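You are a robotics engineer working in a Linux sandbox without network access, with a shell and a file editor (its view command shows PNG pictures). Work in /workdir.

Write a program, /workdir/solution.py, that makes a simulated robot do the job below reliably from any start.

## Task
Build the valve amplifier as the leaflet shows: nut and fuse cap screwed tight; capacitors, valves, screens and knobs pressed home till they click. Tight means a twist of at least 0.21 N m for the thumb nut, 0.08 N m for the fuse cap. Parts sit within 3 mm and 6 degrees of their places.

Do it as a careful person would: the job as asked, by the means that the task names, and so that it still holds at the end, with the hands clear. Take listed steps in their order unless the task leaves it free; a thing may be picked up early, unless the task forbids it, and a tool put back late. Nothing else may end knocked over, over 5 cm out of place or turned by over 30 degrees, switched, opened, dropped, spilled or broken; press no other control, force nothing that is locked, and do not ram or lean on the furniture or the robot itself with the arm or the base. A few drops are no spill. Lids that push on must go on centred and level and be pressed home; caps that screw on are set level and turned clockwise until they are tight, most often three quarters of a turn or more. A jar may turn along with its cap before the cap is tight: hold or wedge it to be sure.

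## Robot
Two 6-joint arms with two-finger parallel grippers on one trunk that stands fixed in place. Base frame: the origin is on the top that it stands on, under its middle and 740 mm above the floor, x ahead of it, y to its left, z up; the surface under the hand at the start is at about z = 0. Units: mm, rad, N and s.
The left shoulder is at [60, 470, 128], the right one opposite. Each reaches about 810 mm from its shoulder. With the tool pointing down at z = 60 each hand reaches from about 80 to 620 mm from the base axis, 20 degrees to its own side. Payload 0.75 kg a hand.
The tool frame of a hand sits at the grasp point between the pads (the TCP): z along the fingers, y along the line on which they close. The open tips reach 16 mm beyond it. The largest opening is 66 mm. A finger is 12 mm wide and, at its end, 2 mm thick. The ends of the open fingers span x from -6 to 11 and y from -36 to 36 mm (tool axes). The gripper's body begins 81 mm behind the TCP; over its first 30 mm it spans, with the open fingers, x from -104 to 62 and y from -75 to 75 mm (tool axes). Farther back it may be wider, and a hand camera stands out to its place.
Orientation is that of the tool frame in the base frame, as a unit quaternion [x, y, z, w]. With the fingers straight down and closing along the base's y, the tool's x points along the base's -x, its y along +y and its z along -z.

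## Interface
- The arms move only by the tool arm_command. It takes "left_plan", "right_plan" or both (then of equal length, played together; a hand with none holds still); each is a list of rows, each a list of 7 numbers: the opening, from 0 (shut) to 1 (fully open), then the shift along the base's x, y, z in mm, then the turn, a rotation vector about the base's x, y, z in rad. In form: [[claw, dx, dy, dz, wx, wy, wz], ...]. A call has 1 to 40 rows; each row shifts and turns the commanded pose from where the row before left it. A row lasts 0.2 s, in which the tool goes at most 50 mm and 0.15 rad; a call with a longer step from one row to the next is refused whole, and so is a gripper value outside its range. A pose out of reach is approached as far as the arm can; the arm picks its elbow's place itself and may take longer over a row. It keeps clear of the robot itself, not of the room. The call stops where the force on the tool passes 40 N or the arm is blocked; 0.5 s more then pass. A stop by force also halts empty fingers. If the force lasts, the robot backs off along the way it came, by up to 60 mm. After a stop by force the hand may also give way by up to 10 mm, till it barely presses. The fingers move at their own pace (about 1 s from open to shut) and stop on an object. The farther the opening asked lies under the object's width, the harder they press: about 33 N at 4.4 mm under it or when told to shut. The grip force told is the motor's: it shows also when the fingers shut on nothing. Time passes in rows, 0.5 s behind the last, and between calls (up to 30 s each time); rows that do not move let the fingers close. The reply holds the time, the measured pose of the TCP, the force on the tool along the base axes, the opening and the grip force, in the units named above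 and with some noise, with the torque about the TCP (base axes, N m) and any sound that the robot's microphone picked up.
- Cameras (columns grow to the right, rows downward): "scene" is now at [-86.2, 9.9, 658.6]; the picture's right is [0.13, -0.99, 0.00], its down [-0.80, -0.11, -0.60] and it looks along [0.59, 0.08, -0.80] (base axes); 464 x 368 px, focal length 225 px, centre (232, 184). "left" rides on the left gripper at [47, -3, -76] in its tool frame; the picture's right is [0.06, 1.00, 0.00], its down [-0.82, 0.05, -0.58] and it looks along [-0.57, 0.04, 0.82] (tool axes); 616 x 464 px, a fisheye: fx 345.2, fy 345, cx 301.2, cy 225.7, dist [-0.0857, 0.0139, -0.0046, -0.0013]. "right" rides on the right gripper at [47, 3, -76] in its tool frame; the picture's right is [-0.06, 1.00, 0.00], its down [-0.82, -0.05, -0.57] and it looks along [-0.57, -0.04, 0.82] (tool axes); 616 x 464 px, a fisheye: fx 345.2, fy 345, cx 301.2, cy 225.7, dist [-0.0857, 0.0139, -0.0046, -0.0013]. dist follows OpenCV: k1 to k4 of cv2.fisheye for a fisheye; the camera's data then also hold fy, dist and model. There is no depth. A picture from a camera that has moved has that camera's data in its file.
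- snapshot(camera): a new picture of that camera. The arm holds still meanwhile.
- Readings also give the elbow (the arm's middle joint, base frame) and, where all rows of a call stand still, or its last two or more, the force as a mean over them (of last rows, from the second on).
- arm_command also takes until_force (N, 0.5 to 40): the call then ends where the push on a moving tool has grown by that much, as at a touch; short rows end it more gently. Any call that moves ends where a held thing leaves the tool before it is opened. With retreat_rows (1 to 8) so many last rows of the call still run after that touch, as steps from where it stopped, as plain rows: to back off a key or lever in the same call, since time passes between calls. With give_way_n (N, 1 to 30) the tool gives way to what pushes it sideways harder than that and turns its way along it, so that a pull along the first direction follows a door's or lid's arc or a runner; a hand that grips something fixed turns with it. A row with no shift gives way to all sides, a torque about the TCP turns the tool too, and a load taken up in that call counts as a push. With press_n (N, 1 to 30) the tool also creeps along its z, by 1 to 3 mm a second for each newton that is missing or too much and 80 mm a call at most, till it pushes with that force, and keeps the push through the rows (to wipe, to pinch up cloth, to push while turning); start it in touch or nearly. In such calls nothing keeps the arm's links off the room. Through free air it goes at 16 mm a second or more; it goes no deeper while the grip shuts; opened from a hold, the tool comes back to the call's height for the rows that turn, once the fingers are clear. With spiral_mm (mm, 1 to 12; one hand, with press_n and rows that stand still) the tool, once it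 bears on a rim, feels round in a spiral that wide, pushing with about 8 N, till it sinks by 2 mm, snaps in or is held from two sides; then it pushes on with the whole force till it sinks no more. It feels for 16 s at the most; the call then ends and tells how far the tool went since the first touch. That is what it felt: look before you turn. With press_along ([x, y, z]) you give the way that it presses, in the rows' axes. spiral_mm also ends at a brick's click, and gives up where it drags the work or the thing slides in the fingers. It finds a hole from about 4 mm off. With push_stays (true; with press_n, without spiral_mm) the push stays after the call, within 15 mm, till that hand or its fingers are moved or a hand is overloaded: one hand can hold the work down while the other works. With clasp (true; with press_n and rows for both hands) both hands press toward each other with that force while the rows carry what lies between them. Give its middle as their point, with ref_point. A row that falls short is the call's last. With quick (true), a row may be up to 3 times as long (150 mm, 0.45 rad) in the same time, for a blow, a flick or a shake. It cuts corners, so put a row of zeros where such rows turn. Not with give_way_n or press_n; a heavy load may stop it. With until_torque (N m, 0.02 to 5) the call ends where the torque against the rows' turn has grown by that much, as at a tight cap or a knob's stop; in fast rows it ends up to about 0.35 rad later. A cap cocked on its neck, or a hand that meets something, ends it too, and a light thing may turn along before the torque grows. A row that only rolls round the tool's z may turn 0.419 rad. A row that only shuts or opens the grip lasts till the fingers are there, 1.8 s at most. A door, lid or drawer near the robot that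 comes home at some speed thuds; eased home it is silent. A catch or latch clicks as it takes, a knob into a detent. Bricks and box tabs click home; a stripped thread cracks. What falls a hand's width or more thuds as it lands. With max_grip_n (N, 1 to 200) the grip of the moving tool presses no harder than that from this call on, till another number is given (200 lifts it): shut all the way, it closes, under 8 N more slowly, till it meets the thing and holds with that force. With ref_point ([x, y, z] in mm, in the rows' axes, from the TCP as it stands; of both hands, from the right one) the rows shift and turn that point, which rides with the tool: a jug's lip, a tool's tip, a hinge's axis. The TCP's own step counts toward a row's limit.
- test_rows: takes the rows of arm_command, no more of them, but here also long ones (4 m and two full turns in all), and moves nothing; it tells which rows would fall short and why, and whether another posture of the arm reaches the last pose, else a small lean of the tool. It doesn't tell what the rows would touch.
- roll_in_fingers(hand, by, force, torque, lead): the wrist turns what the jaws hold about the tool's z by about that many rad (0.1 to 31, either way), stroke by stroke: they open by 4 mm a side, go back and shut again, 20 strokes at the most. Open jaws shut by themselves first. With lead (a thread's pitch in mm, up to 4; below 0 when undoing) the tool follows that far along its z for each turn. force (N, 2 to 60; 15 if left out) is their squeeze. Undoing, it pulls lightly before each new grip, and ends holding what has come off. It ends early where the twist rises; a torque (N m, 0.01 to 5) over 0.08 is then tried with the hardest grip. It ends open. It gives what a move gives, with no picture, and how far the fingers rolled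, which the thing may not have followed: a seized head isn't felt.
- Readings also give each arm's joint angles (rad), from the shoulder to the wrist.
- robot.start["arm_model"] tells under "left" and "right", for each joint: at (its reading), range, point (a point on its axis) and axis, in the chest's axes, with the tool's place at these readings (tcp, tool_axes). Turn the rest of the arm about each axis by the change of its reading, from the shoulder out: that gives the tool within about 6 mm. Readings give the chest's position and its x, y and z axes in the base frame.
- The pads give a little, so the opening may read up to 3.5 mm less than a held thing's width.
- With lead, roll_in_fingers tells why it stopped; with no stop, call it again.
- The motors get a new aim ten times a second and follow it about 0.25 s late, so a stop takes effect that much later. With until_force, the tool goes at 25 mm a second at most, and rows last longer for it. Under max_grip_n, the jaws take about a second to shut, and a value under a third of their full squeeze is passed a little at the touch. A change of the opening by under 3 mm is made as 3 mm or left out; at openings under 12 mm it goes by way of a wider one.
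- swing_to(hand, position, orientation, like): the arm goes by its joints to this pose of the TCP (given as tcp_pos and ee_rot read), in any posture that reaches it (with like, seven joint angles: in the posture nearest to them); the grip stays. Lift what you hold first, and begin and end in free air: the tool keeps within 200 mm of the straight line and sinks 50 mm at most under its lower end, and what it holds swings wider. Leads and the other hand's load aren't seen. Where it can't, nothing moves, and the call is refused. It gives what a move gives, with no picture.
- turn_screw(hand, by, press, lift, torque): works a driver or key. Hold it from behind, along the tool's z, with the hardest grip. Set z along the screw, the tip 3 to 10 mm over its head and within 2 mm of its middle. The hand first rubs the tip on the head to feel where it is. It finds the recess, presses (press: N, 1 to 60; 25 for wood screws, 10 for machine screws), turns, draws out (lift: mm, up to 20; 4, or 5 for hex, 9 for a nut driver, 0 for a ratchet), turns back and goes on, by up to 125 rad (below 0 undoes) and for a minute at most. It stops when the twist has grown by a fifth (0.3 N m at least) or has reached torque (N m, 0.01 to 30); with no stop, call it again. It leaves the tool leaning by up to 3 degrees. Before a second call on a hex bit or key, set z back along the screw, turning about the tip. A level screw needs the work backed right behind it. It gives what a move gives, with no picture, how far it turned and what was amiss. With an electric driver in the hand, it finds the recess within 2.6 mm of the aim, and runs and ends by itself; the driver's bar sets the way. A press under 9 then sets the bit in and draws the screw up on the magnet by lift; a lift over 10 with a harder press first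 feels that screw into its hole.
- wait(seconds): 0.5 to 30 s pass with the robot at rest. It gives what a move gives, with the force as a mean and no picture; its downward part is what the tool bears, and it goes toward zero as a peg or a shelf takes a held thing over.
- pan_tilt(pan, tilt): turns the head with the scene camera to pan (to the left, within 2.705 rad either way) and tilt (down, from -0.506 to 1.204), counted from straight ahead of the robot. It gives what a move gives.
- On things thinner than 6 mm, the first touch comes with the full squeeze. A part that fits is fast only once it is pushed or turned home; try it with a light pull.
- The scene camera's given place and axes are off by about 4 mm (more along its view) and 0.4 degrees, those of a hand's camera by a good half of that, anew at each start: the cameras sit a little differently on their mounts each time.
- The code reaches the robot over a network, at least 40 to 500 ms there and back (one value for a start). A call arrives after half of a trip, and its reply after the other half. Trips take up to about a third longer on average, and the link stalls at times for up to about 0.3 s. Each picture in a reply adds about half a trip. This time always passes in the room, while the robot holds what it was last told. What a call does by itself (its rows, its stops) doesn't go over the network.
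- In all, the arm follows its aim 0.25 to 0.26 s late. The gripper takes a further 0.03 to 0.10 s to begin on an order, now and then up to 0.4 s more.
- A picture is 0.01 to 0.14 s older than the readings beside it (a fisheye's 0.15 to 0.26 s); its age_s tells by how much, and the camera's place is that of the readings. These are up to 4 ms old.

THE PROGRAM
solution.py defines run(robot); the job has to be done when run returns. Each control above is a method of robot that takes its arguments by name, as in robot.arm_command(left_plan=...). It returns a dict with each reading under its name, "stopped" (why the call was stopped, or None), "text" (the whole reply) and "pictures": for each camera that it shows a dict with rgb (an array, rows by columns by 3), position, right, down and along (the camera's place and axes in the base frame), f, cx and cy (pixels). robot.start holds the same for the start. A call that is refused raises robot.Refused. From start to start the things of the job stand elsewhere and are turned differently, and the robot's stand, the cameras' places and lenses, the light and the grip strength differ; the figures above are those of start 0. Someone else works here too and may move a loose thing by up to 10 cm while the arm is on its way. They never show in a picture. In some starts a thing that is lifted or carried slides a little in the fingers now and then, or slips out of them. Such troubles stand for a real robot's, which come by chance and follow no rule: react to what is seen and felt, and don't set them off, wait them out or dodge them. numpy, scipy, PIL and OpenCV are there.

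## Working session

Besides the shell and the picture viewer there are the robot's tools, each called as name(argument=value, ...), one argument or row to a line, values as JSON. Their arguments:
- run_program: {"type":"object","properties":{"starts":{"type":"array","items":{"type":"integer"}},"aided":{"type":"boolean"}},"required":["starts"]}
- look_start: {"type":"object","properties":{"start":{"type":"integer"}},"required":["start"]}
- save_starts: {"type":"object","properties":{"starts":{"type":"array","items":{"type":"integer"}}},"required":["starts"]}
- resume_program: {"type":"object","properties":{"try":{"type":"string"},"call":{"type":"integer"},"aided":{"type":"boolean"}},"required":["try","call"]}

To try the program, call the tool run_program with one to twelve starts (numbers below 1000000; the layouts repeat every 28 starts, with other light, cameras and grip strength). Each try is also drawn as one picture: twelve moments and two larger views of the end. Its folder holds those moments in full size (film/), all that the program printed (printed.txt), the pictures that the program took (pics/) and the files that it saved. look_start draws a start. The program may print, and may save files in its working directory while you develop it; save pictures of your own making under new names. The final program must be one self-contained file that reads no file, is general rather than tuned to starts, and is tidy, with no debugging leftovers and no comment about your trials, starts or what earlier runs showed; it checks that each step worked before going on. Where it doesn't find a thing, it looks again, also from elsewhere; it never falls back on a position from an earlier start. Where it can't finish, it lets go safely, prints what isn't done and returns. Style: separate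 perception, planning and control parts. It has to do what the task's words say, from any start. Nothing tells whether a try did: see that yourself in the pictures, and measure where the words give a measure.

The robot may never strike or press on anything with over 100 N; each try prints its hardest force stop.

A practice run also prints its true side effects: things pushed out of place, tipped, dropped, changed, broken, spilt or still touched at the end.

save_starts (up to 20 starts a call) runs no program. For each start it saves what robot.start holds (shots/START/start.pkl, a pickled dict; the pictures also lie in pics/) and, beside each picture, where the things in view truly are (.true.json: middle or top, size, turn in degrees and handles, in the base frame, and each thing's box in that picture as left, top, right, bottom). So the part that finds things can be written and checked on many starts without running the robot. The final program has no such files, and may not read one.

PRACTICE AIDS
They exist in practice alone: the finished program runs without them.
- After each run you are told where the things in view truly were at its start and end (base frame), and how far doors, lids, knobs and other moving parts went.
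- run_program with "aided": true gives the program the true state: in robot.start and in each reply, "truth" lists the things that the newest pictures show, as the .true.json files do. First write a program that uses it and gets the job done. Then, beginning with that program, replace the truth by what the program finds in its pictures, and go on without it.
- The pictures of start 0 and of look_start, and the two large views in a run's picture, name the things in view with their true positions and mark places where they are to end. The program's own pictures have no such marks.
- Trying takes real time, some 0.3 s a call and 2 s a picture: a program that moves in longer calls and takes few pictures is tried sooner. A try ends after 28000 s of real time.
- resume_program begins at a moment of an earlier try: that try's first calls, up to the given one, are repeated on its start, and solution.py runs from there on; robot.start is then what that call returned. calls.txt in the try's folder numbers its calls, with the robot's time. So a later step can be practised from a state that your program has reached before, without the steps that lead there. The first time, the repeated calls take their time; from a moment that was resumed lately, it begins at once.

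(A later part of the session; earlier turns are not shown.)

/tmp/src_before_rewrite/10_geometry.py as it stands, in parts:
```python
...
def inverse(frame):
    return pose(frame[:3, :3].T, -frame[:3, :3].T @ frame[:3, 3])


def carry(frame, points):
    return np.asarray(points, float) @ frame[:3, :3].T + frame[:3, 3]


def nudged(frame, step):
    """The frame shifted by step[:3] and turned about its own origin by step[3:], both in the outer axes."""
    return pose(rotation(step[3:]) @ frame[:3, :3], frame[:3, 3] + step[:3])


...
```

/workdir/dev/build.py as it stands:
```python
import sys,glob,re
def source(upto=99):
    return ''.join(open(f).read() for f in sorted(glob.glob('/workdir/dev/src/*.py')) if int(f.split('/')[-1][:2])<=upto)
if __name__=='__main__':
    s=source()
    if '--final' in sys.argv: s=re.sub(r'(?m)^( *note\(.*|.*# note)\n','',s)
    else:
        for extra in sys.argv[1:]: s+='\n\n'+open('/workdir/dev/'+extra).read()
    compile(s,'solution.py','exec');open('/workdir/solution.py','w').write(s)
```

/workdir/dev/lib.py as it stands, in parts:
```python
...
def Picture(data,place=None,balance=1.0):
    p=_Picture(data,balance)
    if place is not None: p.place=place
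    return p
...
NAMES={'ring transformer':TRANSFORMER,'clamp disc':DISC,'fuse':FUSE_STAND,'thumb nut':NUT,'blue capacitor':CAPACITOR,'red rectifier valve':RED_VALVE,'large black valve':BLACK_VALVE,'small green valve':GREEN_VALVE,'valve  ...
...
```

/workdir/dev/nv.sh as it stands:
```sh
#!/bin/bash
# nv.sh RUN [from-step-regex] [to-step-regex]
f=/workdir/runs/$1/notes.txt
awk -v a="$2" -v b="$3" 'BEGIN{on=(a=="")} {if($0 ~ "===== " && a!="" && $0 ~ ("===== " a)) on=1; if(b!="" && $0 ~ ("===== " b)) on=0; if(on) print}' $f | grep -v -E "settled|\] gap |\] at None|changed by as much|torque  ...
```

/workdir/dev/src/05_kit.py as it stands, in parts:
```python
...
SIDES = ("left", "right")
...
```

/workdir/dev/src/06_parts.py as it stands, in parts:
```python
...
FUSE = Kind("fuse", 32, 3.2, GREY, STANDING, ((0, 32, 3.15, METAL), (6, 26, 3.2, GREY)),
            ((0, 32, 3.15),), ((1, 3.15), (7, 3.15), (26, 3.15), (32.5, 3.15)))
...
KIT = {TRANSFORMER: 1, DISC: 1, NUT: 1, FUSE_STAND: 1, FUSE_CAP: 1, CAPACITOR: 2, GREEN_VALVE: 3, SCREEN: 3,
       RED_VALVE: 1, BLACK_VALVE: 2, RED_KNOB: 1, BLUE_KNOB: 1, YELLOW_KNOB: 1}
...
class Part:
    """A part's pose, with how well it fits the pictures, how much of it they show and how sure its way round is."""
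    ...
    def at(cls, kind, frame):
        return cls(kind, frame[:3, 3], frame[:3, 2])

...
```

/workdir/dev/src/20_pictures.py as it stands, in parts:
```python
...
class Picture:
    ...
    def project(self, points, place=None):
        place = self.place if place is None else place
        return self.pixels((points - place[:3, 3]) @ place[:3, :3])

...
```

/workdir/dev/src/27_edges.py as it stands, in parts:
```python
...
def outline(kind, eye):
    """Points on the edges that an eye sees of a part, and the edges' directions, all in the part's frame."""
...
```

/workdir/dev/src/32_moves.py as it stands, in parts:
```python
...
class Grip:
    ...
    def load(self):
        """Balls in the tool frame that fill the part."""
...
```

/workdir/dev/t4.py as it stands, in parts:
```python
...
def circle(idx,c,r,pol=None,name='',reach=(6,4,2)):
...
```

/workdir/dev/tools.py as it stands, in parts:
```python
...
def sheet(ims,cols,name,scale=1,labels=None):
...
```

```bash
cd /workdir/dev && cat > t73.py <<'E'
from lib import *
R=pickle.load(open('replay.pkl','rb'))
for run,s,a,b in (('019_start315','left',57,72),('019_start317','right',213,224),('019_start317','right',263,277)):
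    print(run)
    for x in R[run][s]:
        if a<=x['i']<=b:
            print(x['i'],x['ok'],'q',x['q'][[1,2,4]],'dq',np.degrees(x['dq'][[0,1,2,4]]),'e',np.degrees(x['e'][[0,1,2,4]]),'tau',x['tau'][[0,1,2,4]])
E
OMP_NUM_THREADS=1 python3 t73.py
```

```text
019_start315
57 True q [-0.31  2.51  0.92] dq [ 0.57  1.39  0.59 -1.6 ] e [-0.41  1.32 -0.32 -0.18] tau [-0.09 -0.53 -0.92  0.04]
58 True q [-0.23  2.55  0.8 ] dq [-0.59  4.7   2.29 -6.76] e [-0.11  1.13 -0.12 -0.24] tau [ 0.08 -0.62 -0.98  0.03]
59 True q [-0.21  2.57  0.77] dq [ 0.87  0.86  0.9  -1.69] e [-0.21  1.27 -0.34 -0.28] tau [ 0.03 -0.75 -1.02  0.04]
60 True q [-0.21  2.57  0.77] dq [-0.06  0.02  0.03 -0.11] e [-0.14  1.25 -0.36 -0.17] tau [-0.17 -1.6  -0.86  0.35]
61 True q [-0.34  2.49  0.97] dq [ 0.45 -7.15 -4.37 11.67] e [-0.27 -0.05 -1.27  0.32] tau [-0.13  1.7   1.84 -0.39]
62 True q [0.7  0.79 1.67] dq [ -8.58  59.49 -97.42  40.25] e [-0.17 -1.01  0.25 -1.25] tau [0.38 3.61 4.82 2.91]
63 True q [0.68 0.91 1.56] dq [-0.26 -1.32  6.69 -6.6 ] e [ 0.04 -3.12  1.07 -1.72] tau [ 0.09  0.93 -3.43 -3.8 ]
65 True q [0.66 0.93 1.52] dq [ 0.16 -0.78  1.28 -2.05] e [ 0.28 -3.04  1.01 -1.51] tau [-0.4   0.97 -3.34 -3.7 ]
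66 True q [0.66 0.94 1.51] dq [ 0.   -0.08  0.51 -0.37] e [ 0.2  -2.61  0.68 -1.2 ] tau [-0.31  0.95 -3.13 -3.46]
67 True q [0.66 0.97 1.48] dq [-0.03 -0.01  1.8  -1.8 ] e [ 0.15 -1.85  0.47 -1.11] tau [-0.23  1.25 -2.08 -2.56]
69 True q [0.67 1.09 1.35] dq [-0.13  0.29  6.45 -7.73] e [ 0.24 -0.46  0.5  -1.1 ] tau [ 0.03 -0.04 -0.55 -0.34]
70 True q [0.68 1.09 1.35] dq [ 0.11  0.56 -0.04 -0.09] e [ 0.24 -0.35  0.84 -0.55] tau [-0.46 -0.45 -0.65 -0.27]
72 True q [0.68 1.09 1.36] dq [0.01 0.13 0.02 0.64] e [ 0.23 -0.48  0.82 -1.19] tau [-0.39 -0.73  0.05  0.26]
019_start317
213 True q [0.66 1.25 1.73] dq [ 0.1  -1.32 -0.96  2.71] e [ 0.33  0.01 -3.75  2.01] tau [ 0.15  1.98  0.8  -0.72]
214 True q [0.63 1.17 1.85] dq [ 0.02 -1.83 -4.56  7.11] e [ 0.41 -0.52 -2.79  1.29] tau [ 0.36  1.94  0.72 -0.78]
215 True q [1.05 0.29 1.37] dq [ 24.06  24.08 -50.38 -27.29] e [-0.21   nan   nan   nan] tau [ 0.07 -0.42 -0.08  0.26]
216 True q [0.93 0.6  1.17] dq [ -0.37  -6.88  17.91 -11.79] e [-0.43 -1.58 -0.87 -1.3 ] tau [ 1.23 -1.51 -4.22 -4.12]
218 True q [0.96 0.53 1.17] dq [ 0.13  1.62 -4.31  0.14] e [-0.04  0.74 -2.61  0.08] tau [ 0.69 -1.95 -2.29 -1.68]
219 True q [0.97 0.52 1.19] dq [ 0.    0.61 -0.64  1.13] e [ 0.    1.05 -2.53 -0.08] tau [ 0.07 -1.47 -0.88 -0.19]
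220 True q [0.98 0.53 1.18] dq [ 0.09  0.35  0.79 -0.6 ] e [-0.05  0.86 -2.46 -0.26] tau [-0.28  0.51  1.53  1.65]
221 True q [0.98 0.51 1.2 ] dq [-0.01 -0.02 -1.32  0.99] e [-0.18  0.7  -2.68 -0.31] tau [-0.14  0.05  0.07  0.13]
222 True q [0.98 0.55 1.16] dq [ 0.08 -0.02  2.13 -1.86] e [-0.35  0.32 -2.79  0.3 ] tau [ 0.17 -1.78 -3.3  -3.02]
224 True q [1.   0.44 1.24] dq [ 0.01  1.27 -5.87  4.49] e [-0.27  1.88 -4.87  1.  ] tau [-0.8   2.01  3.15  3.06]
019_start317
263 True q [1.08 0.23 1.41] dq [ 25.39  23.7  -50.67 -26.9 ] e [-0.23   nan   nan   nan] tau [-0.58 -0.15  0.35  0.83]
264 True q [0.96 0.53 1.21] dq [ -0.42  -6.51  17.18 -11.95] e [-0.43 -2.29  1.78 -3.26] tau [ 0.76 -0.43 -2.57 -2.99]
266 True q [0.96 0.55 1.16] dq [ 0.01 -0.08  1.22 -2.4 ] e [-0.16 -0.32 -1.6  -1.35] tau [-0.39  1.73  1.48  0.84]
267 True q [0.96 0.55 1.16] dq [ 0.01 -0.03 -0.01 -0.  ] e [-0.05  0.34 -2.93  0.09] tau [-0.13 -0.31 -1.31 -1.48]
268 True q [0.96 0.56 1.16] dq [ 0.11  0.03  0.79 -0.44] e [-0.08  0.39 -1.2  -1.21] tau [-0.11 -1.92 -2.16 -1.45]
270 True q [0.97 0.48 1.22] dq [ 0.02  0.59 -4.9   3.74] e [-0.21  1.32 -3.04 -0.17] tau [-0.31  2.09  3.46  3.28]
271 True q [0.98 0.52 1.18] dq [-0.02  0.67  2.59 -2.14] e [-0.36  0.58 -1.98 -0.5 ] tau [ 0.05 -1.75 -1.89 -1.35]
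272 True q [0.98 0.46 1.23] dq [-0.05 -0.09 -3.47  2.42] e [-0.38 -0.27 -0.32 -1.87] tau [0.08 0.62 1.24 1.29]
273 True q [0.96 0.56 1.15] dq [-0.03 -1.09  5.85 -4.17] e [-0.34  0.14 -1.57 -0.49] tau [ 1.02 -3.63 -4.85 -3.82]
274 True q [0.97 0.53 1.19] dq [ 0.    0.6  -2.14  2.1 ] e [-0.25  1.86 -4.14  0.47] tau [-0.73  2.28  3.87  3.54]
275 True q [0.99 0.49 1.21] dq [ 0.01  0.86 -2.14  1.26] e [-0.18  1.35 -3.09 -0.54] tau [-0.14  2.17  3.59  3.4 ]
276 True q [0.98 0.56 1.15] dq [ 0.02 -0.25  4.26 -3.83] e [-0.16 -1.13 -1.07 -1.33] tau [ 1.29 -1.37 -4.04 -4.14]
277 True q [0.96 0.62 1.09] dq [ 0.01 -1.24  3.31 -2.99] e [-0.19 -0.44 -0.83 -1.3 ] tau [ 1.04 -3.47 -4.68 -3.47]
```

```bash
cd /workdir/dev && cat > t74.py <<'E'
from lib import *
R=pickle.load(open('replay.pkl','rb'))
allrows={j:[] for j in (0,1,2,4)}
for run in R:
    L=load(run)['log']
    for s in SIDES:
        d=R[run][s];line=''
        for j in (0,1,2,4):
            rows=[]
            for k,a in enumerate(d):
                if not a['ok'] or abs(a['dq'][j])<0.004 or not np.isfinite(a['path']).all(): continue
                if (a['path'][-1,j]-a['path'][max(-4-a['rest'],-len(a['path'])),j])*a['dq'][j]<=0: continue
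                for b in d[k+1:k+5]:
                    if not b['ok'] or not np.isfinite(b['path']).all() or np.abs(b['q']-a['q'])[:5].max()>0.25: break
                    if abs(b['dq'][j])<0.004: continue
                    if b['dq'][j]*a['dq'][j]<0 and min(a['q'][2],b['q'][2])>0.75 and max(abs(L[x['i']-1]['o'][s+'_ft_force'][2]) for x in(a,b))<6:
                        rows.append((abs(b['g'][j]),math.degrees(b['e'][j]-a['e'][j])*np.sign(b['dq'][j])/2))
                    break
            rows=np.array(rows).reshape(-1,2);allrows[j].append(rows)
            if len(rows)>8: line+=' | j%d n%3d %.2f/%.2f/%.2f'%(j+1,len(rows),*np.percentile(rows[:,1],[20,50,80]))
        print(run[-3:],s[0],line)
for j in (1,2,4):
    a=np.concatenate(allrows[j]);qs=np.percentile(a[:,0],[0,15,30,50,70,85,95,100])
    print(j+1,[('%.1f'%((lo+hi)/2),*np.round(np.percentile(a[(a[:,0]>=lo)&(a[:,0]<=hi),1],[20,50,80]),2).tolist()) for lo,hi in zip(qs,qs[1:])])
E
OMP_NUM_THREADS=1 python3 t74.py
```

```text
308 l  | j1 n 19 0.04/0.09/0.13 | j2 n 24 0.53/0.70/0.90 | j3 n 53 0.03/0.23/0.38 | j5 n 45 -0.09/0.06/0.22
308 r  | j3 n 28 0.15/0.26/0.36 | j5 n 21 -0.07/0.11/0.19
309 l  | j1 n 56 0.04/0.12/0.17 | j2 n 60 0.51/0.68/0.89 | j3 n 86 0.17/0.29/0.43 | j5 n 86 -0.05/0.11/0.25
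309 r  | j1 n 18 -0.06/0.06/0.13 | j2 n  9 0.64/0.75/0.93 | j3 n 27 0.13/0.30/0.43 | j5 n 27 -0.02/0.14/0.29
310 l  | j1 n 51 -0.01/0.05/0.12 | j2 n 35 0.30/0.56/0.72 | j3 n 50 0.03/0.32/0.46 | j5 n 64 -0.04/0.08/0.22
310 r  | j1 n 24 0.01/0.07/0.14 | j2 n 13 0.62/0.71/0.89 | j3 n 45 0.15/0.28/0.43 | j5 n 39 -0.02/0.13/0.25
313 l  | j1 n 12 0.04/0.12/0.14 | j3 n 25 0.10/0.31/0.44 | j5 n 31 0.01/0.08/0.16
313 r 
315 l 
315 r 
316 l  | j1 n 38 0.01/0.08/0.11 | j2 n 51 0.58/0.76/0.92 | j3 n 67 0.18/0.28/0.42 | j5 n 55 -0.01/0.12/0.24
316 r  | j1 n 18 0.03/0.07/0.13 | j2 n 21 0.71/0.85/1.00 | j3 n 47 0.14/0.27/0.40 | j5 n 41 -0.03/0.11/0.25
317 l  | j1 n 61 0.04/0.08/0.16 | j2 n 44 0.52/0.61/0.78 | j3 n 41 0.19/0.37/0.50 | j5 n 43 0.06/0.14/0.25
317 r  | j1 n 15 0.02/0.07/0.16 | j2 n 11 0.68/0.84/1.07 | j3 n 32 0.11/0.33/0.48 | j5 n 20 0.04/0.14/0.21
318 l  | j1 n 28 0.03/0.10/0.19 | j2 n 37 0.43/0.68/0.80 | j3 n 38 0.16/0.28/0.41 | j5 n 52 0.02/0.13/0.23
318 r 
319 l  | j1 n 64 0.02/0.08/0.12 | j2 n 54 0.54/0.71/0.85 | j3 n 72 0.21/0.31/0.44 | j5 n 55 0.01/0.13/0.25
319 r  | j1 n 10 -0.09/0.08/0.18 | j2 n 12 0.63/0.86/0.99 | j3 n 36 0.18/0.26/0.41 | j5 n 37 -0.16/0.03/0.16
320 l  | j1 n 28 -0.02/0.04/0.13 | j2 n 27 0.28/0.38/0.57 | j3 n 21 0.19/0.29/0.42 | j5 n 19 0.05/0.12/0.20
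320 r 
2 [('2.0', 0.3, 0.47, 0.59), ('3.7', 0.49, 0.61, 0.71), ('5.1', 0.58, 0.71, 0.83), ('6.3', 0.45, 0.69, 0.79), ('7.3', 0.68, 0.86, 1.02), ('7.9', 0.79, 0.93, 1.04), ('8.4', 0.92, 1.03, 1.07)]
3 [('2.1', 0.22, 0.32, 0.45), ('2.7', 0.21, 0.33, 0.44), ('2.9', 0.06, 0.28, 0.45), ('3.0', 0.15, 0.29, 0.43), ('3.0', 0.08, 0.24, 0.38), ('3.1', 0.06, 0.26, 0.4), ('3.2', 0.04, 0.22, 0.41)]
5 [('0.0', 0.01, 0.12, 0.24), ('0.0', -0.02, 0.13, 0.24), ('0.0', -0.02, 0.1, 0.22), ('0.0', -0.04, 0.08, 0.21), ('0.1', -0.0, 0.14, 0.24), ('0.2', -0.03, 0.12, 0.23), ('0.4', 0.0, 0.12, 0.28)]
```

```bash
cd /workdir/dev && cat > t75.py <<'E'
from lib import *
R=pickle.load(open('replay.pkl','rb'))
seqs=[]
for run in R:
    L=load(run)['log']
    for s in SIDES:
        d=R[run][s]
        for x in d: x['F']=L[x['i']-1]['o'][s+'_ft_force'][2]
        seqs.append((run[-3:]+s[0],d))
def errs(j,a,b,c=0,only=None):
    out=[]
    for name,d in seqs:
        if only and name!=only: continue
        st=0;prev=None
        for x in d:
            P=math.radians(a+b*abs(x['g'][j]));old=st
            for ch in np.nan_to_num(np.diff(x['path'][:,j])).tolist(): st=min(max(st+ch,-P),P)
            if not x['ok']: st=0
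            if prev is not None and x['ok'] and prev['ok'] and prev['rest']>=2 and x['rest']>=2 and max(abs(x['F']),abs(prev['F']))<6 and np.abs(x['dq'][:5]).max()<0.12 and min(x['q'][2],prev['q'][2])>0.7 and np.abs(x['path'][-1]-x['path'][0]).max()>0.002:
                out.append(math.degrees(x['e'][j]-prev['e'][j]-(st-old))-c*(x['g'][j]-prev['g'][j]))
            prev=x
    out=np.array(out);return out[np.isfinite(out)]
f=lambda e:np.mean(np.minimum(abs(e),1.5))
if __name__=='__main__':
  for j,As,Bs in ((0,(0.05,0.09,0.13,0.18),(0,)),(1,(0.2,0.3,0.4,0.55),(0,0.05,0.08,0.11)),(2,(0.2,0.27,0.33,0.39,0.45),(0,)),(3,(0.05,0.1,0.14,0.18),(0,)),(4,(0.08,0.12,0.16,0.22),(0,))):
    print(j+1,len(errs(j,0,0)),'none %.3f'%f(errs(j,0,0)),' '.join('(%.2f,%.2f)%.3f'%(a,b,f(errs(j,a,b))) for a in As for b in Bs))
  for name,d in seqs:
    n=len(errs(1,.3,.08,0,name))
    if n>25: print(name,n,' '.join('%.1f:%.3f'%(k,f(errs(1,.3*k,.08*k,0,name))) for k in (0.6,0.8,1,1.2,1.4)),'|',' '.join('%.2f:%.3f'%(k,f(errs(2,k,0,0,name))) for k in (0.2,0.3,0.4,0.5)))
E
OMP_NUM_THREADS=1 python3 t75.py
```

```text
1 1686 none 0.143 (0.05,0.00)0.107 (0.09,0.00)0.089 (0.13,0.00)0.086 (0.18,0.00)0.100
2 1686 none 0.421 (0.20,0.00)0.320 (0.20,0.05)0.191 (0.20,0.08)0.143 (0.20,0.11)0.149 (0.30,0.00)0.274 (0.30,0.05)0.161 (0.30,0.08)0.141 (0.30,0.11)0.168 (0.40,0.00)0.235 (0.40,0.05)0.145 (0.40,0.08)0.153 (0.40,0.11)0.187 (0.55,0.00)0.187 (0.55,0.05)0.151 (0.55,0.08)0.182 (0.55,0.11)0.214
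3 1686 none 0.379 (0.20,0.00)0.252 (0.27,0.00)0.231 (0.33,0.00)0.225 (0.39,0.00)0.232 (0.45,0.00)0.250
4 1686 none 0.192 (0.05,0.00)0.159 (0.10,0.00)0.144 (0.14,0.00)0.146 (0.18,0.00)0.157
5 1686 none 0.256 (0.08,0.00)0.226 (0.12,0.00)0.220 (0.16,0.00)0.219 (0.22,0.00)0.229
308l 109 0.6:0.213 0.8:0.162 1.0:0.135 1.2:0.144 1.4:0.176 | 0.20:0.276 0.30:0.274 0.40:0.297 0.50:0.351
308r 50 0.6:0.197 0.8:0.155 1.0:0.142 1.2:0.153 1.4:0.169 | 0.20:0.291 0.30:0.273 0.40:0.302 0.50:0.361
309l 245 0.6:0.211 0.8:0.169 1.0:0.152 1.2:0.176 1.4:0.215 | 0.20:0.279 0.30:0.246 0.40:0.243 0.50:0.264
309r 73 0.6:0.203 0.8:0.167 1.0:0.162 1.2:0.175 1.4:0.180 | 0.20:0.290 0.30:0.255 0.40:0.247 0.50:0.279
310l 126 0.6:0.181 0.8:0.148 1.0:0.160 1.2:0.180 1.4:0.209 | 0.20:0.252 0.30:0.214 0.40:0.208 0.50:0.229
310r 81 0.6:0.171 0.8:0.145 1.0:0.147 1.2:0.167 1.4:0.176 | 0.20:0.268 0.30:0.243 0.40:0.271 0.50:0.322
313l 57 0.6:0.196 0.8:0.162 1.0:0.132 1.2:0.102 1.4:0.105 | 0.20:0.250 0.30:0.214 0.40:0.236 0.50:0.290
316l 161 0.6:0.222 0.8:0.150 1.0:0.120 1.2:0.161 1.4:0.211 | 0.20:0.209 0.30:0.185 0.40:0.202 0.50:0.247
316r 118 0.6:0.214 0.8:0.158 1.0:0.136 1.2:0.152 1.4:0.174 | 0.20:0.286 0.30:0.273 0.40:0.276 0.50:0.299
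317l 146 0.6:0.178 0.8:0.122 1.0:0.129 1.2:0.174 1.4:0.220 | 0.20:0.208 0.30:0.164 0.40:0.150 0.50:0.169
317r 63 0.6:0.173 0.8:0.160 1.0:0.149 1.2:0.162 1.4:0.182 | 0.20:0.325 0.30:0.267 0.40:0.240 0.50:0.259
318l 137 0.6:0.195 0.8:0.147 1.0:0.142 1.2:0.177 1.4:0.208 | 0.20:0.219 0.30:0.206 0.40:0.225 0.50:0.253
319l 150 0.6:0.251 0.8:0.168 1.0:0.128 1.2:0.139 1.4:0.166 | 0.20:0.253 0.30:0.224 0.40:0.239 0.50:0.286
319r 67 0.6:0.229 0.8:0.177 1.0:0.157 1.2:0.163 1.4:0.170 | 0.20:0.254 0.30:0.244 0.40:0.277 0.50:0.329
320l 59 0.6:0.156 0.8:0.121 1.0:0.150 1.2:0.218 1.4:0.273 | 0.20:0.183 0.30:0.192 0.40:0.224 0.50:0.281
```

```bash
cd /workdir/dev && cat > t76.py <<'E'
from lib import *
import glob,re
KINDS={k.name:k for k in (*KIT,FUSE)}
TN={v:k for k,v in NAMES.items()};TN[FUSE]='fuse'
def cases():
  for run in sorted(r.split('/')[-1] for r in glob.glob('/workdir/runs/019*')):
    D=load(run);L=D['log'];fits={}
    for l in open(f'/workdir/runs/{run}/notes.txt'):
        if 'in hand' in l: fits[int(l[1:].split()[0])]=(float(l.split('in hand')[1].split()[0]),np.array(re.findall(r'\[([-0-9. e+]+)\]',l)[-1].split(),float))
    last=None
    for n,(sharp,d) in fits.items():
        e=L[n-1];kind=KINDS[e['state']['kind']];held=e['state']['held']
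        first=last is None or last[0] is not held and not np.array_equal(last[0],held)
        before=held if first else last[1];after=nudged(before,d*[1,1,1,1/57.3,1/57.3,1/57.3]);last=held,after
        T=e['tool'][e['side']];tr=[t for t in e.get('truth',[]) if t[0]==TN[kind]]
        if not tr: continue
        mid=lambda h:Part.at(kind,T@h).middle
        t=min(tr,key=lambda t:np.linalg.norm(t[1]-mid(before)));ch=[t for t in e['truth'] if 'chassis' in t[0]]
        off=np.r_[(np.array(ch[0][1])-e['chassis'][:3,3])[:2],0] if ch else 0
        if np.linalg.norm(t[1]-mid(before))>25: continue
        yield dict(run=run,n=n,kind=kind,first=first,sharp=sharp,d=d,held=held,before=before,after=after,T=T,e=e,true=np.array(t[1])-off,tilt=t[2],e0=T[:3,:3].T@(mid(before)-t[1]+off),e1=T[:3,:3].T@(mid(after)-t[1]+off))
if __name__=='__main__':
    C=list(cases())
    for kind in KINDS.values():
        c=[x for x in C if x['kind'] is kind and x['first']]
        if not c: continue
        e0,e1=(np.array([x[k] for x in c]) for k in('e0','e1'))
        print('%-16s %2d prior mean %s sd %s | fit mean %s sd %s'%(kind.name,len(c),e0.mean(0),e0.std(0),e1.mean(0),e1.std(0)))
    for x in C:
        if np.abs(x['d'][:3]).max()>2.2 or np.abs(x['e1']).max()>3: print(x['run'][-3:],x['n'],x['kind'].name,x['first'],'sharp',x['sharp'],'d',x['d'][[0,1,2,4]],'e0',x['e0'].round(1),'e1',x['e1'].round(1),x['tilt'])
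E
OMP_NUM_THREADS=1 python3 t76.py
```

```text
ring transformer 10 prior mean [ 0.76 -0.28  0.64] sd [0.83 0.83 0.88] | fit mean [ 0.38 -0.27  0.03] sd [0.7  0.81 1.18]
clamp disc        9 prior mean [0.52 0.23 0.84] sd [1.08 0.82 0.62] | fit mean [ 0.24  0.3  -0.3 ] sd [1.05 0.82 1.18]
thumb nut         9 prior mean [-0.15  0.03 -0.77] sd [0.94 0.88 1.87] | fit mean [-0.09  0.02  0.55] sd [0.99 0.88 1.34]
capacitor        15 prior mean [ 0.05 -0.05 -1.47] sd [1.57 0.71 2.55] | fit mean [-0.48  0.03  0.04] sd [1.55 0.77 0.57]
green valve      17 prior mean [0.97 0.16 0.52] sd [1.32 0.77 1.36] | fit mean [-0.33  0.15  2.27] sd [1.17 0.77 1.99]
valve screen     10 prior mean [0.03 0.47 0.21] sd [1.2  0.79 1.15] | fit mean [-0.17  0.52 -0.08] sd [0.93 0.72 0.81]
red valve         2 prior mean [-0.86  0.47  1.  ] sd [1.73 0.54 0.82] | fit mean [-0.55  0.57  1.2 ] sd [1.13 0.54 0.42]
black valve       5 prior mean [0.83 1.01 0.34] sd [0.97 0.79 1.72] | fit mean [0.77 1.15 0.62] sd [1.78 0.94 1.96]
red knob          2 prior mean [-0.52 -0.32 -0.34] sd [0.56 0.67 1.79] | fit mean [-0.52 -0.32  0.51] sd [1.16 0.67 0.94]
fuse             10 prior mean [0.99 0.33 0.54] sd [0.73 1.1  1.52] | fit mean [0.31 0.36 0.8 ] sd [0.87 1.07 0.9 ]
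308 82 clamp disc True sharp 0.65 d [ 0.9  0.4 -2.5  0.1] e0 [ 1.1 -0.4  0.7] e1 [ 2.  -0.  -1.8] 1
309 127 thumb nut False sharp 0.89 d [-0.1  0.   0.7 -0. ] e0 [-2.9  1.2  1.7] e1 [-3.   1.2  2.4] 0
309 331 capacitor True sharp 0.93 d [-1.5  0.1  2.5  0.4] e0 [ 1.5  0.9 -1.8] e1 [-0.2  1.   0.7] 0
309 376 capacitor True sharp 0.93 d [-1.7 -0.   2.5  0.5] e0 [ 0.  -0.5 -2. ] e1 [-1.9 -0.5  0.5] 1
309 416 green valve True sharp 0.67 d [-2.4  0.  -0.4 -0.4] e0 [2.3 0.2 2.1] e1 [0.  0.2 1.7] 1
309 453 green valve True sharp 0.74 d [-2.4  0.2 -0.7 -0.5] e0 [2.7 0.1 2. ] e1 [0.5 0.3 1.3] 0
309 635 valve screen True sharp 0.82 d [-2.9 -0.1  2.3 -0.4] e0 [ 2.9  0.3 -2. ] e1 [0.2 0.2 0.3] 1
309 759 black valve True sharp 0.57 d [ 3.5  0.5 -0.1  1.4] e0 [ 1.7  1.4 -3.1] e1 [ 4.2  1.9 -3.2] 1
309 798 black valve False sharp 0.56 d [ 0.5  0.1 -0.   0.3] e0 [ 4.3  0.9 -3.3] e1 [ 4.6  1.  -3.3] 3
310 140 thumb nut True sharp 0.81 d [ 0.5 -0.1  0.4 -0.1] e0 [-1.   1.8  3.4] e1 [-0.5  1.7  3.8] 1
310 465 green valve True sharp 0.76 d [-4.3  0.1  5.1 -0.1] e0 [ 1.9  0.7 -0.1] e1 [-2.3  0.8  5. ] 0
310 472 green valve False sharp 0.78 d [-0.2 -0.1  0.8  0.1] e0 [-1.9  1.2  5.5] e1 [-2.2  1.1  6.3] 0
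310 507 green valve True sharp 0.7 d [-2.4  0.1  2.5 -0.4] e0 [ 1.  -0.5  1.7] e1 [-1.2 -0.4  4.2] 0
310 514 green valve False sharp 0.78 d [-0.1 -0.   0.3 -0.1] e0 [-1.   0.   4.1] e1 [-1.1  0.   4.4] 1
313 114 thumb nut True sharp 0.77 d [-0.6 -0.2  3.4 -0.1] e0 [ 1.1 -0.4 -3.4] e1 [ 0.6 -0.6  0. ] 1
316 60 ring transformer True sharp 0.94 d [-0.5  0.  -3.  -0.1] e0 [ 0.9 -0.8  1. ] e1 [ 0.4 -0.8 -2. ] 1
316 418 green valve True sharp 0.67 d [-0.7  0.2  1.8 -0.2] e0 [-0.   1.2  1.4] e1 [-0.6  1.4  3.2] 0
316 457 green valve True sharp 0.69 d [-1.   0.1  3.5  0.2] e0 [ 0.1 -0.4 -0.2] e1 [-1.  -0.3  3.3] 0
316 461 green valve False sharp 0.74 d [-0.1 -0.1  0.4  0.2] e0 [-0.9  0.   2.7] e1 [-1.1 -0.1  3.1] 0
317 486 green valve True sharp 0.74 d [-0.5  0.1  2.8 -0. ] e0 [-0.2 -0.1  1.8] e1 [-0.7 -0.   4.6] 1
318 95 clamp disc True sharp 0.61 d [-0.7  0.2 -2.3 -0.1] e0 [1.7 1.2 1.5] e1 [ 1.   1.4 -0.8] 1
318 395 capacitor True sharp 0.94 d [-0.8  0.   4.2 -0.1] e0 [-1.3 -0.6 -4.7] e1 [-2.1 -0.6 -0.5] 1
319 340 capacitor True sharp 0.93 d [-0.7  0.   8.7 -0.4] e0 [-2.5  0.  -8.9] e1 [-3.   0.  -0.2] 0
319 433 green valve True sharp 0.72 d [-2.1 -0.   4.6  0.1] e0 [ 1.1  0.7 -0.7] e1 [-1.1  0.7  3.9] 1
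319 438 green valve False sharp 0.78 d [0.  0.  0.1 0.1] e0 [-1.  1.  4.] e1 [-1.   1.   4.1] 0
319 487 green valve True sharp 0.72 d [0.  0.1 3.5 0.1] e0 [-0.1  0.5  0.7] e1 [-0.1  0.6  4.2] 0
319 490 green valve False sharp 0.71 d [-0.4 -0.   0.5 -0.2] e0 [-0.9  1.7  3.8] e1 [-1.2  1.7  4.3] 1
319 525 green valve True sharp 0.69 d [-1.4 -0.2  4.2  0.4] e0 [ 0.8  0.6 -0.5] e1 [-0.8  0.4  3.7] 1
320 128 thumb nut True sharp 0.75 d [-0.1 -0.1  2.7  0. ] e0 [-1.2 -0.8 -2.2] e1 [-1.3 -0.9  0.5] 1
320 217 fuse True sharp 0.85 d [-3.9  0.1  3.5 -3.4] e0 [ 1.9  0.  -2.2] e1 [-1.1  0.1  1.4] 0
320 222 fuse False sharp 0.71 d [ 1.1 -0.1  2.6 -0.1] e0 [-1.9 -0.9  2.6] e1 [-0.8 -1.   5.2] 9
```

```bash
cd /workdir/dev && for r in 308 309 310 313 316 317 318 319 320; do python3 t40.py 019_start$r | grep -E "^(thumb|fuse cap)" | cut -c1-150; done; for r in 308 309 316; do sh nv.sh 019_start$r "fuse cap" C1 | grep -E "peck|seen|over|rolled|in hand" | head -9; done
```

```text
thumb nut@89: |r0 |l0 p-4.3>-5.6 TIGHT 38.24
fuse cap@230: |l0 |r0 p-3.6>-3.1 TIGHT 20.85
thumb nut@94: |r-20 |l0 tr0.56 tr0.57 tr0.68 tr0.52 tr0.52 p-2.0 tr0.49>-0.8 p-5.8 tr0.66>-5.7 TIGHT 38.42
fuse cap@234: |l0 p-1.7>-2.5 TIGHT 21.44
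thumb nut@112: |r0 |l0 p-6.0 TIGHT 37.55
fuse cap@245: |l0 |r0 p-1.8>-1.6 p-0.3 p-1.2 p-1.9>-2.3 TIGHT 21.37
thumb nut@86: |r0 |l0 H(-1,3,-0°) p-5.0>-5.6 TIGHT 38.03
fuse cap@223: T(223 no fuse cap is to be seen where a hand gets at it) search T(252 no fuse cap is to be seen where a hand gets at it) search T(284 no
thumb nut@90: |r0 |l0 p-5.9>-6.0 TIGHT 37.91
fuse cap@219: |l0 |r0 p1.1 p-2.4>-2.9 TIGHT 22.23
thumb nut@94: |r20 |l0 p-3.7>-5.1 TIGHT 38.12
fuse cap@281: |l0 p-2.2>-2.2 p-0.8 p-2.5>-2.8 TIGHT 22.51
thumb nut@103: |r-28 |l0 p-4.1>-5.0 TIGHT 38.28
fuse cap@224: |l0 p-1.6>-2.1 p0.0 p-0.1 p0.4 p-0.3 SPI p-3.8>-2.8 tr0.00 tr0.00 TIGHT 22.50
thumb nut@95: |l0 p-5.0>-5.1 TIGHT 38.11
fuse cap@227: |l0 |r0 p-2.0>-2.5 tr0.67 TIGHT 22.60
thumb nut@97: |r10 |l0 H(-0,3,0°) p-5.6>-5.7 TIGHT 38.12
[260 559s] in hand 0.79 [-0.2 0.1 -0.3 -0. 0.1 0.]
[263 564s] over [1.8 0.8 8.] [2.7 1.9 2.9]
[266 569s] peck [0.4 -0.2 -3.6] [0. 0.3] [2.7 3.2 13.1] 21.80
[267 569s] in hand 0.79 [0.1 0.1 0. -0. 0. -0.]
[267 569s] seen [0.4 -0.7 -3.1]
[269 574s] rolled False [-8. -8.3 10.1] [-0. 0.2 54.5] 21.80
[279 596s] rolled False [0. -1.7 8.6] [0.6 0.1 51.7] 21.60
[289 618s] rolled False [-3.3 -3. 2.] [0.5 -0.3 51.1] 21.60
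[298 641s] rolled False [-3. -3.8 4.4] [0.5 0.9 49.6] 21.30
[245 506s] in hand 0.76 [-1.5 0.1 -0.8 -0. -0.1 0.]
[248 511s] over [1.4 0. 9.5] [1.4 -0.8 3.3]
[254 520s] peck [0.4 0.5 -1.7] [-0.1 0.4] [3.5 -3.2 10.9] 21.20
[255 520s] in hand 0.78 [-0.2 0. 0.1 0. 0.1 0.]
[255 520s] seen [0.5 -0.6 -2.5]
[257 524s] rolled False [12.2 -10.5 10.2] [0.4 -1.4 54.3] 21.60
[267 544s] rolled False [4.6 -3.6 6.6] [-0. -0.1 53.3] 21.20
[276 562s] rolled False [1.5 -2.6 13.1] [-0.2 0.4 51.3] 21.60
[287 591s] rolled False [6.9 -6.1 8.5] [0.6 -0.5 50.7] 21.20
[247 522s] in hand 0.73 [-0.8 0.1 -1.2 -0. 0.1 0.]
[249 526s] over [0.1 0.6 10.8] [6. 6.1 2.3]
[251 530s] peck [-0.9 -0.5 1.1] [0.6 -0.3] [1.4 0.8 3.1] 21.60
[257 540s] peck [-0.1 -0.6 -2.4] [0.2 0.1] [6.7 8.2 5.5] 21.60
[258 540s] in hand 0.76 [0. -0. -0. -0. -0. 0.]
[258 540s] seen [-0. -0.5 -2.9]
[260 544s] rolled False [11. 13.9 9.3] [-0.1 -0. 54.1] 21.60
[267 561s] rolled False [1.2 1.9 3.6] [0.7 -0.7 52.2] 21.30
[274 576s] rolled False [-2.9 -2.6 8.4] [0.8 0. 52.3] 21.60
```

```bash
cd /workdir/dev && cat > t77.py <<'E'
from t76 import *
sel=[a.split(':') for a in sys.argv[1:]];ims=[];lab=[]
for x in cases():
    if [x['run'][-3:],str(x['n'])] in sel:
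        e=x['e'];P=Picture(e['data'],e['place'],e['balance']);T=x['T'];kind=x['kind']
        c=P.project(Part.at(kind,T@x['before']).middle);S=4;R=int(P.focal[0]*0.6*kind.height/np.linalg.norm(Part.at(kind,T@x['before']).middle-P.eye))+5;R=min(R,70);S=280/R
        M=np.array([[S,0,-S*(c[0]-R)],[0,S,-S*(c[1]-R)]]);raw=cv2.warpAffine(np.uint8(255*(P.rgb/255).clip(0,1)**0.7),M,(560,560),flags=cv2.INTER_CUBIC);im=raw.copy()
        for h,col in ((x['before'],(255,0,0)),(x['after'],(0,255,255))):
            F=T@h;pts,_=outline(kind,carry(inverse(F),P.eye))
            for p in P.project(carry(F,pts))@M[:,:2].T+M[:,2]: cv2.circle(im,(int(p[0]),int(p[1])),1,col,-1)
        ims.append(im);lab.append('%s %d e0 %s e1 %s'%(x['run'][-3:],x['n'],x['e0'].round(1),x['e1'].round(1)))
sheet(ims,3,'a',0.9,lab)
E
OMP_NUM_THREADS=1 python3 t77.py 310:465 319:433 319:487 309:759 320:217 320:222
```

```text
(no output)
```

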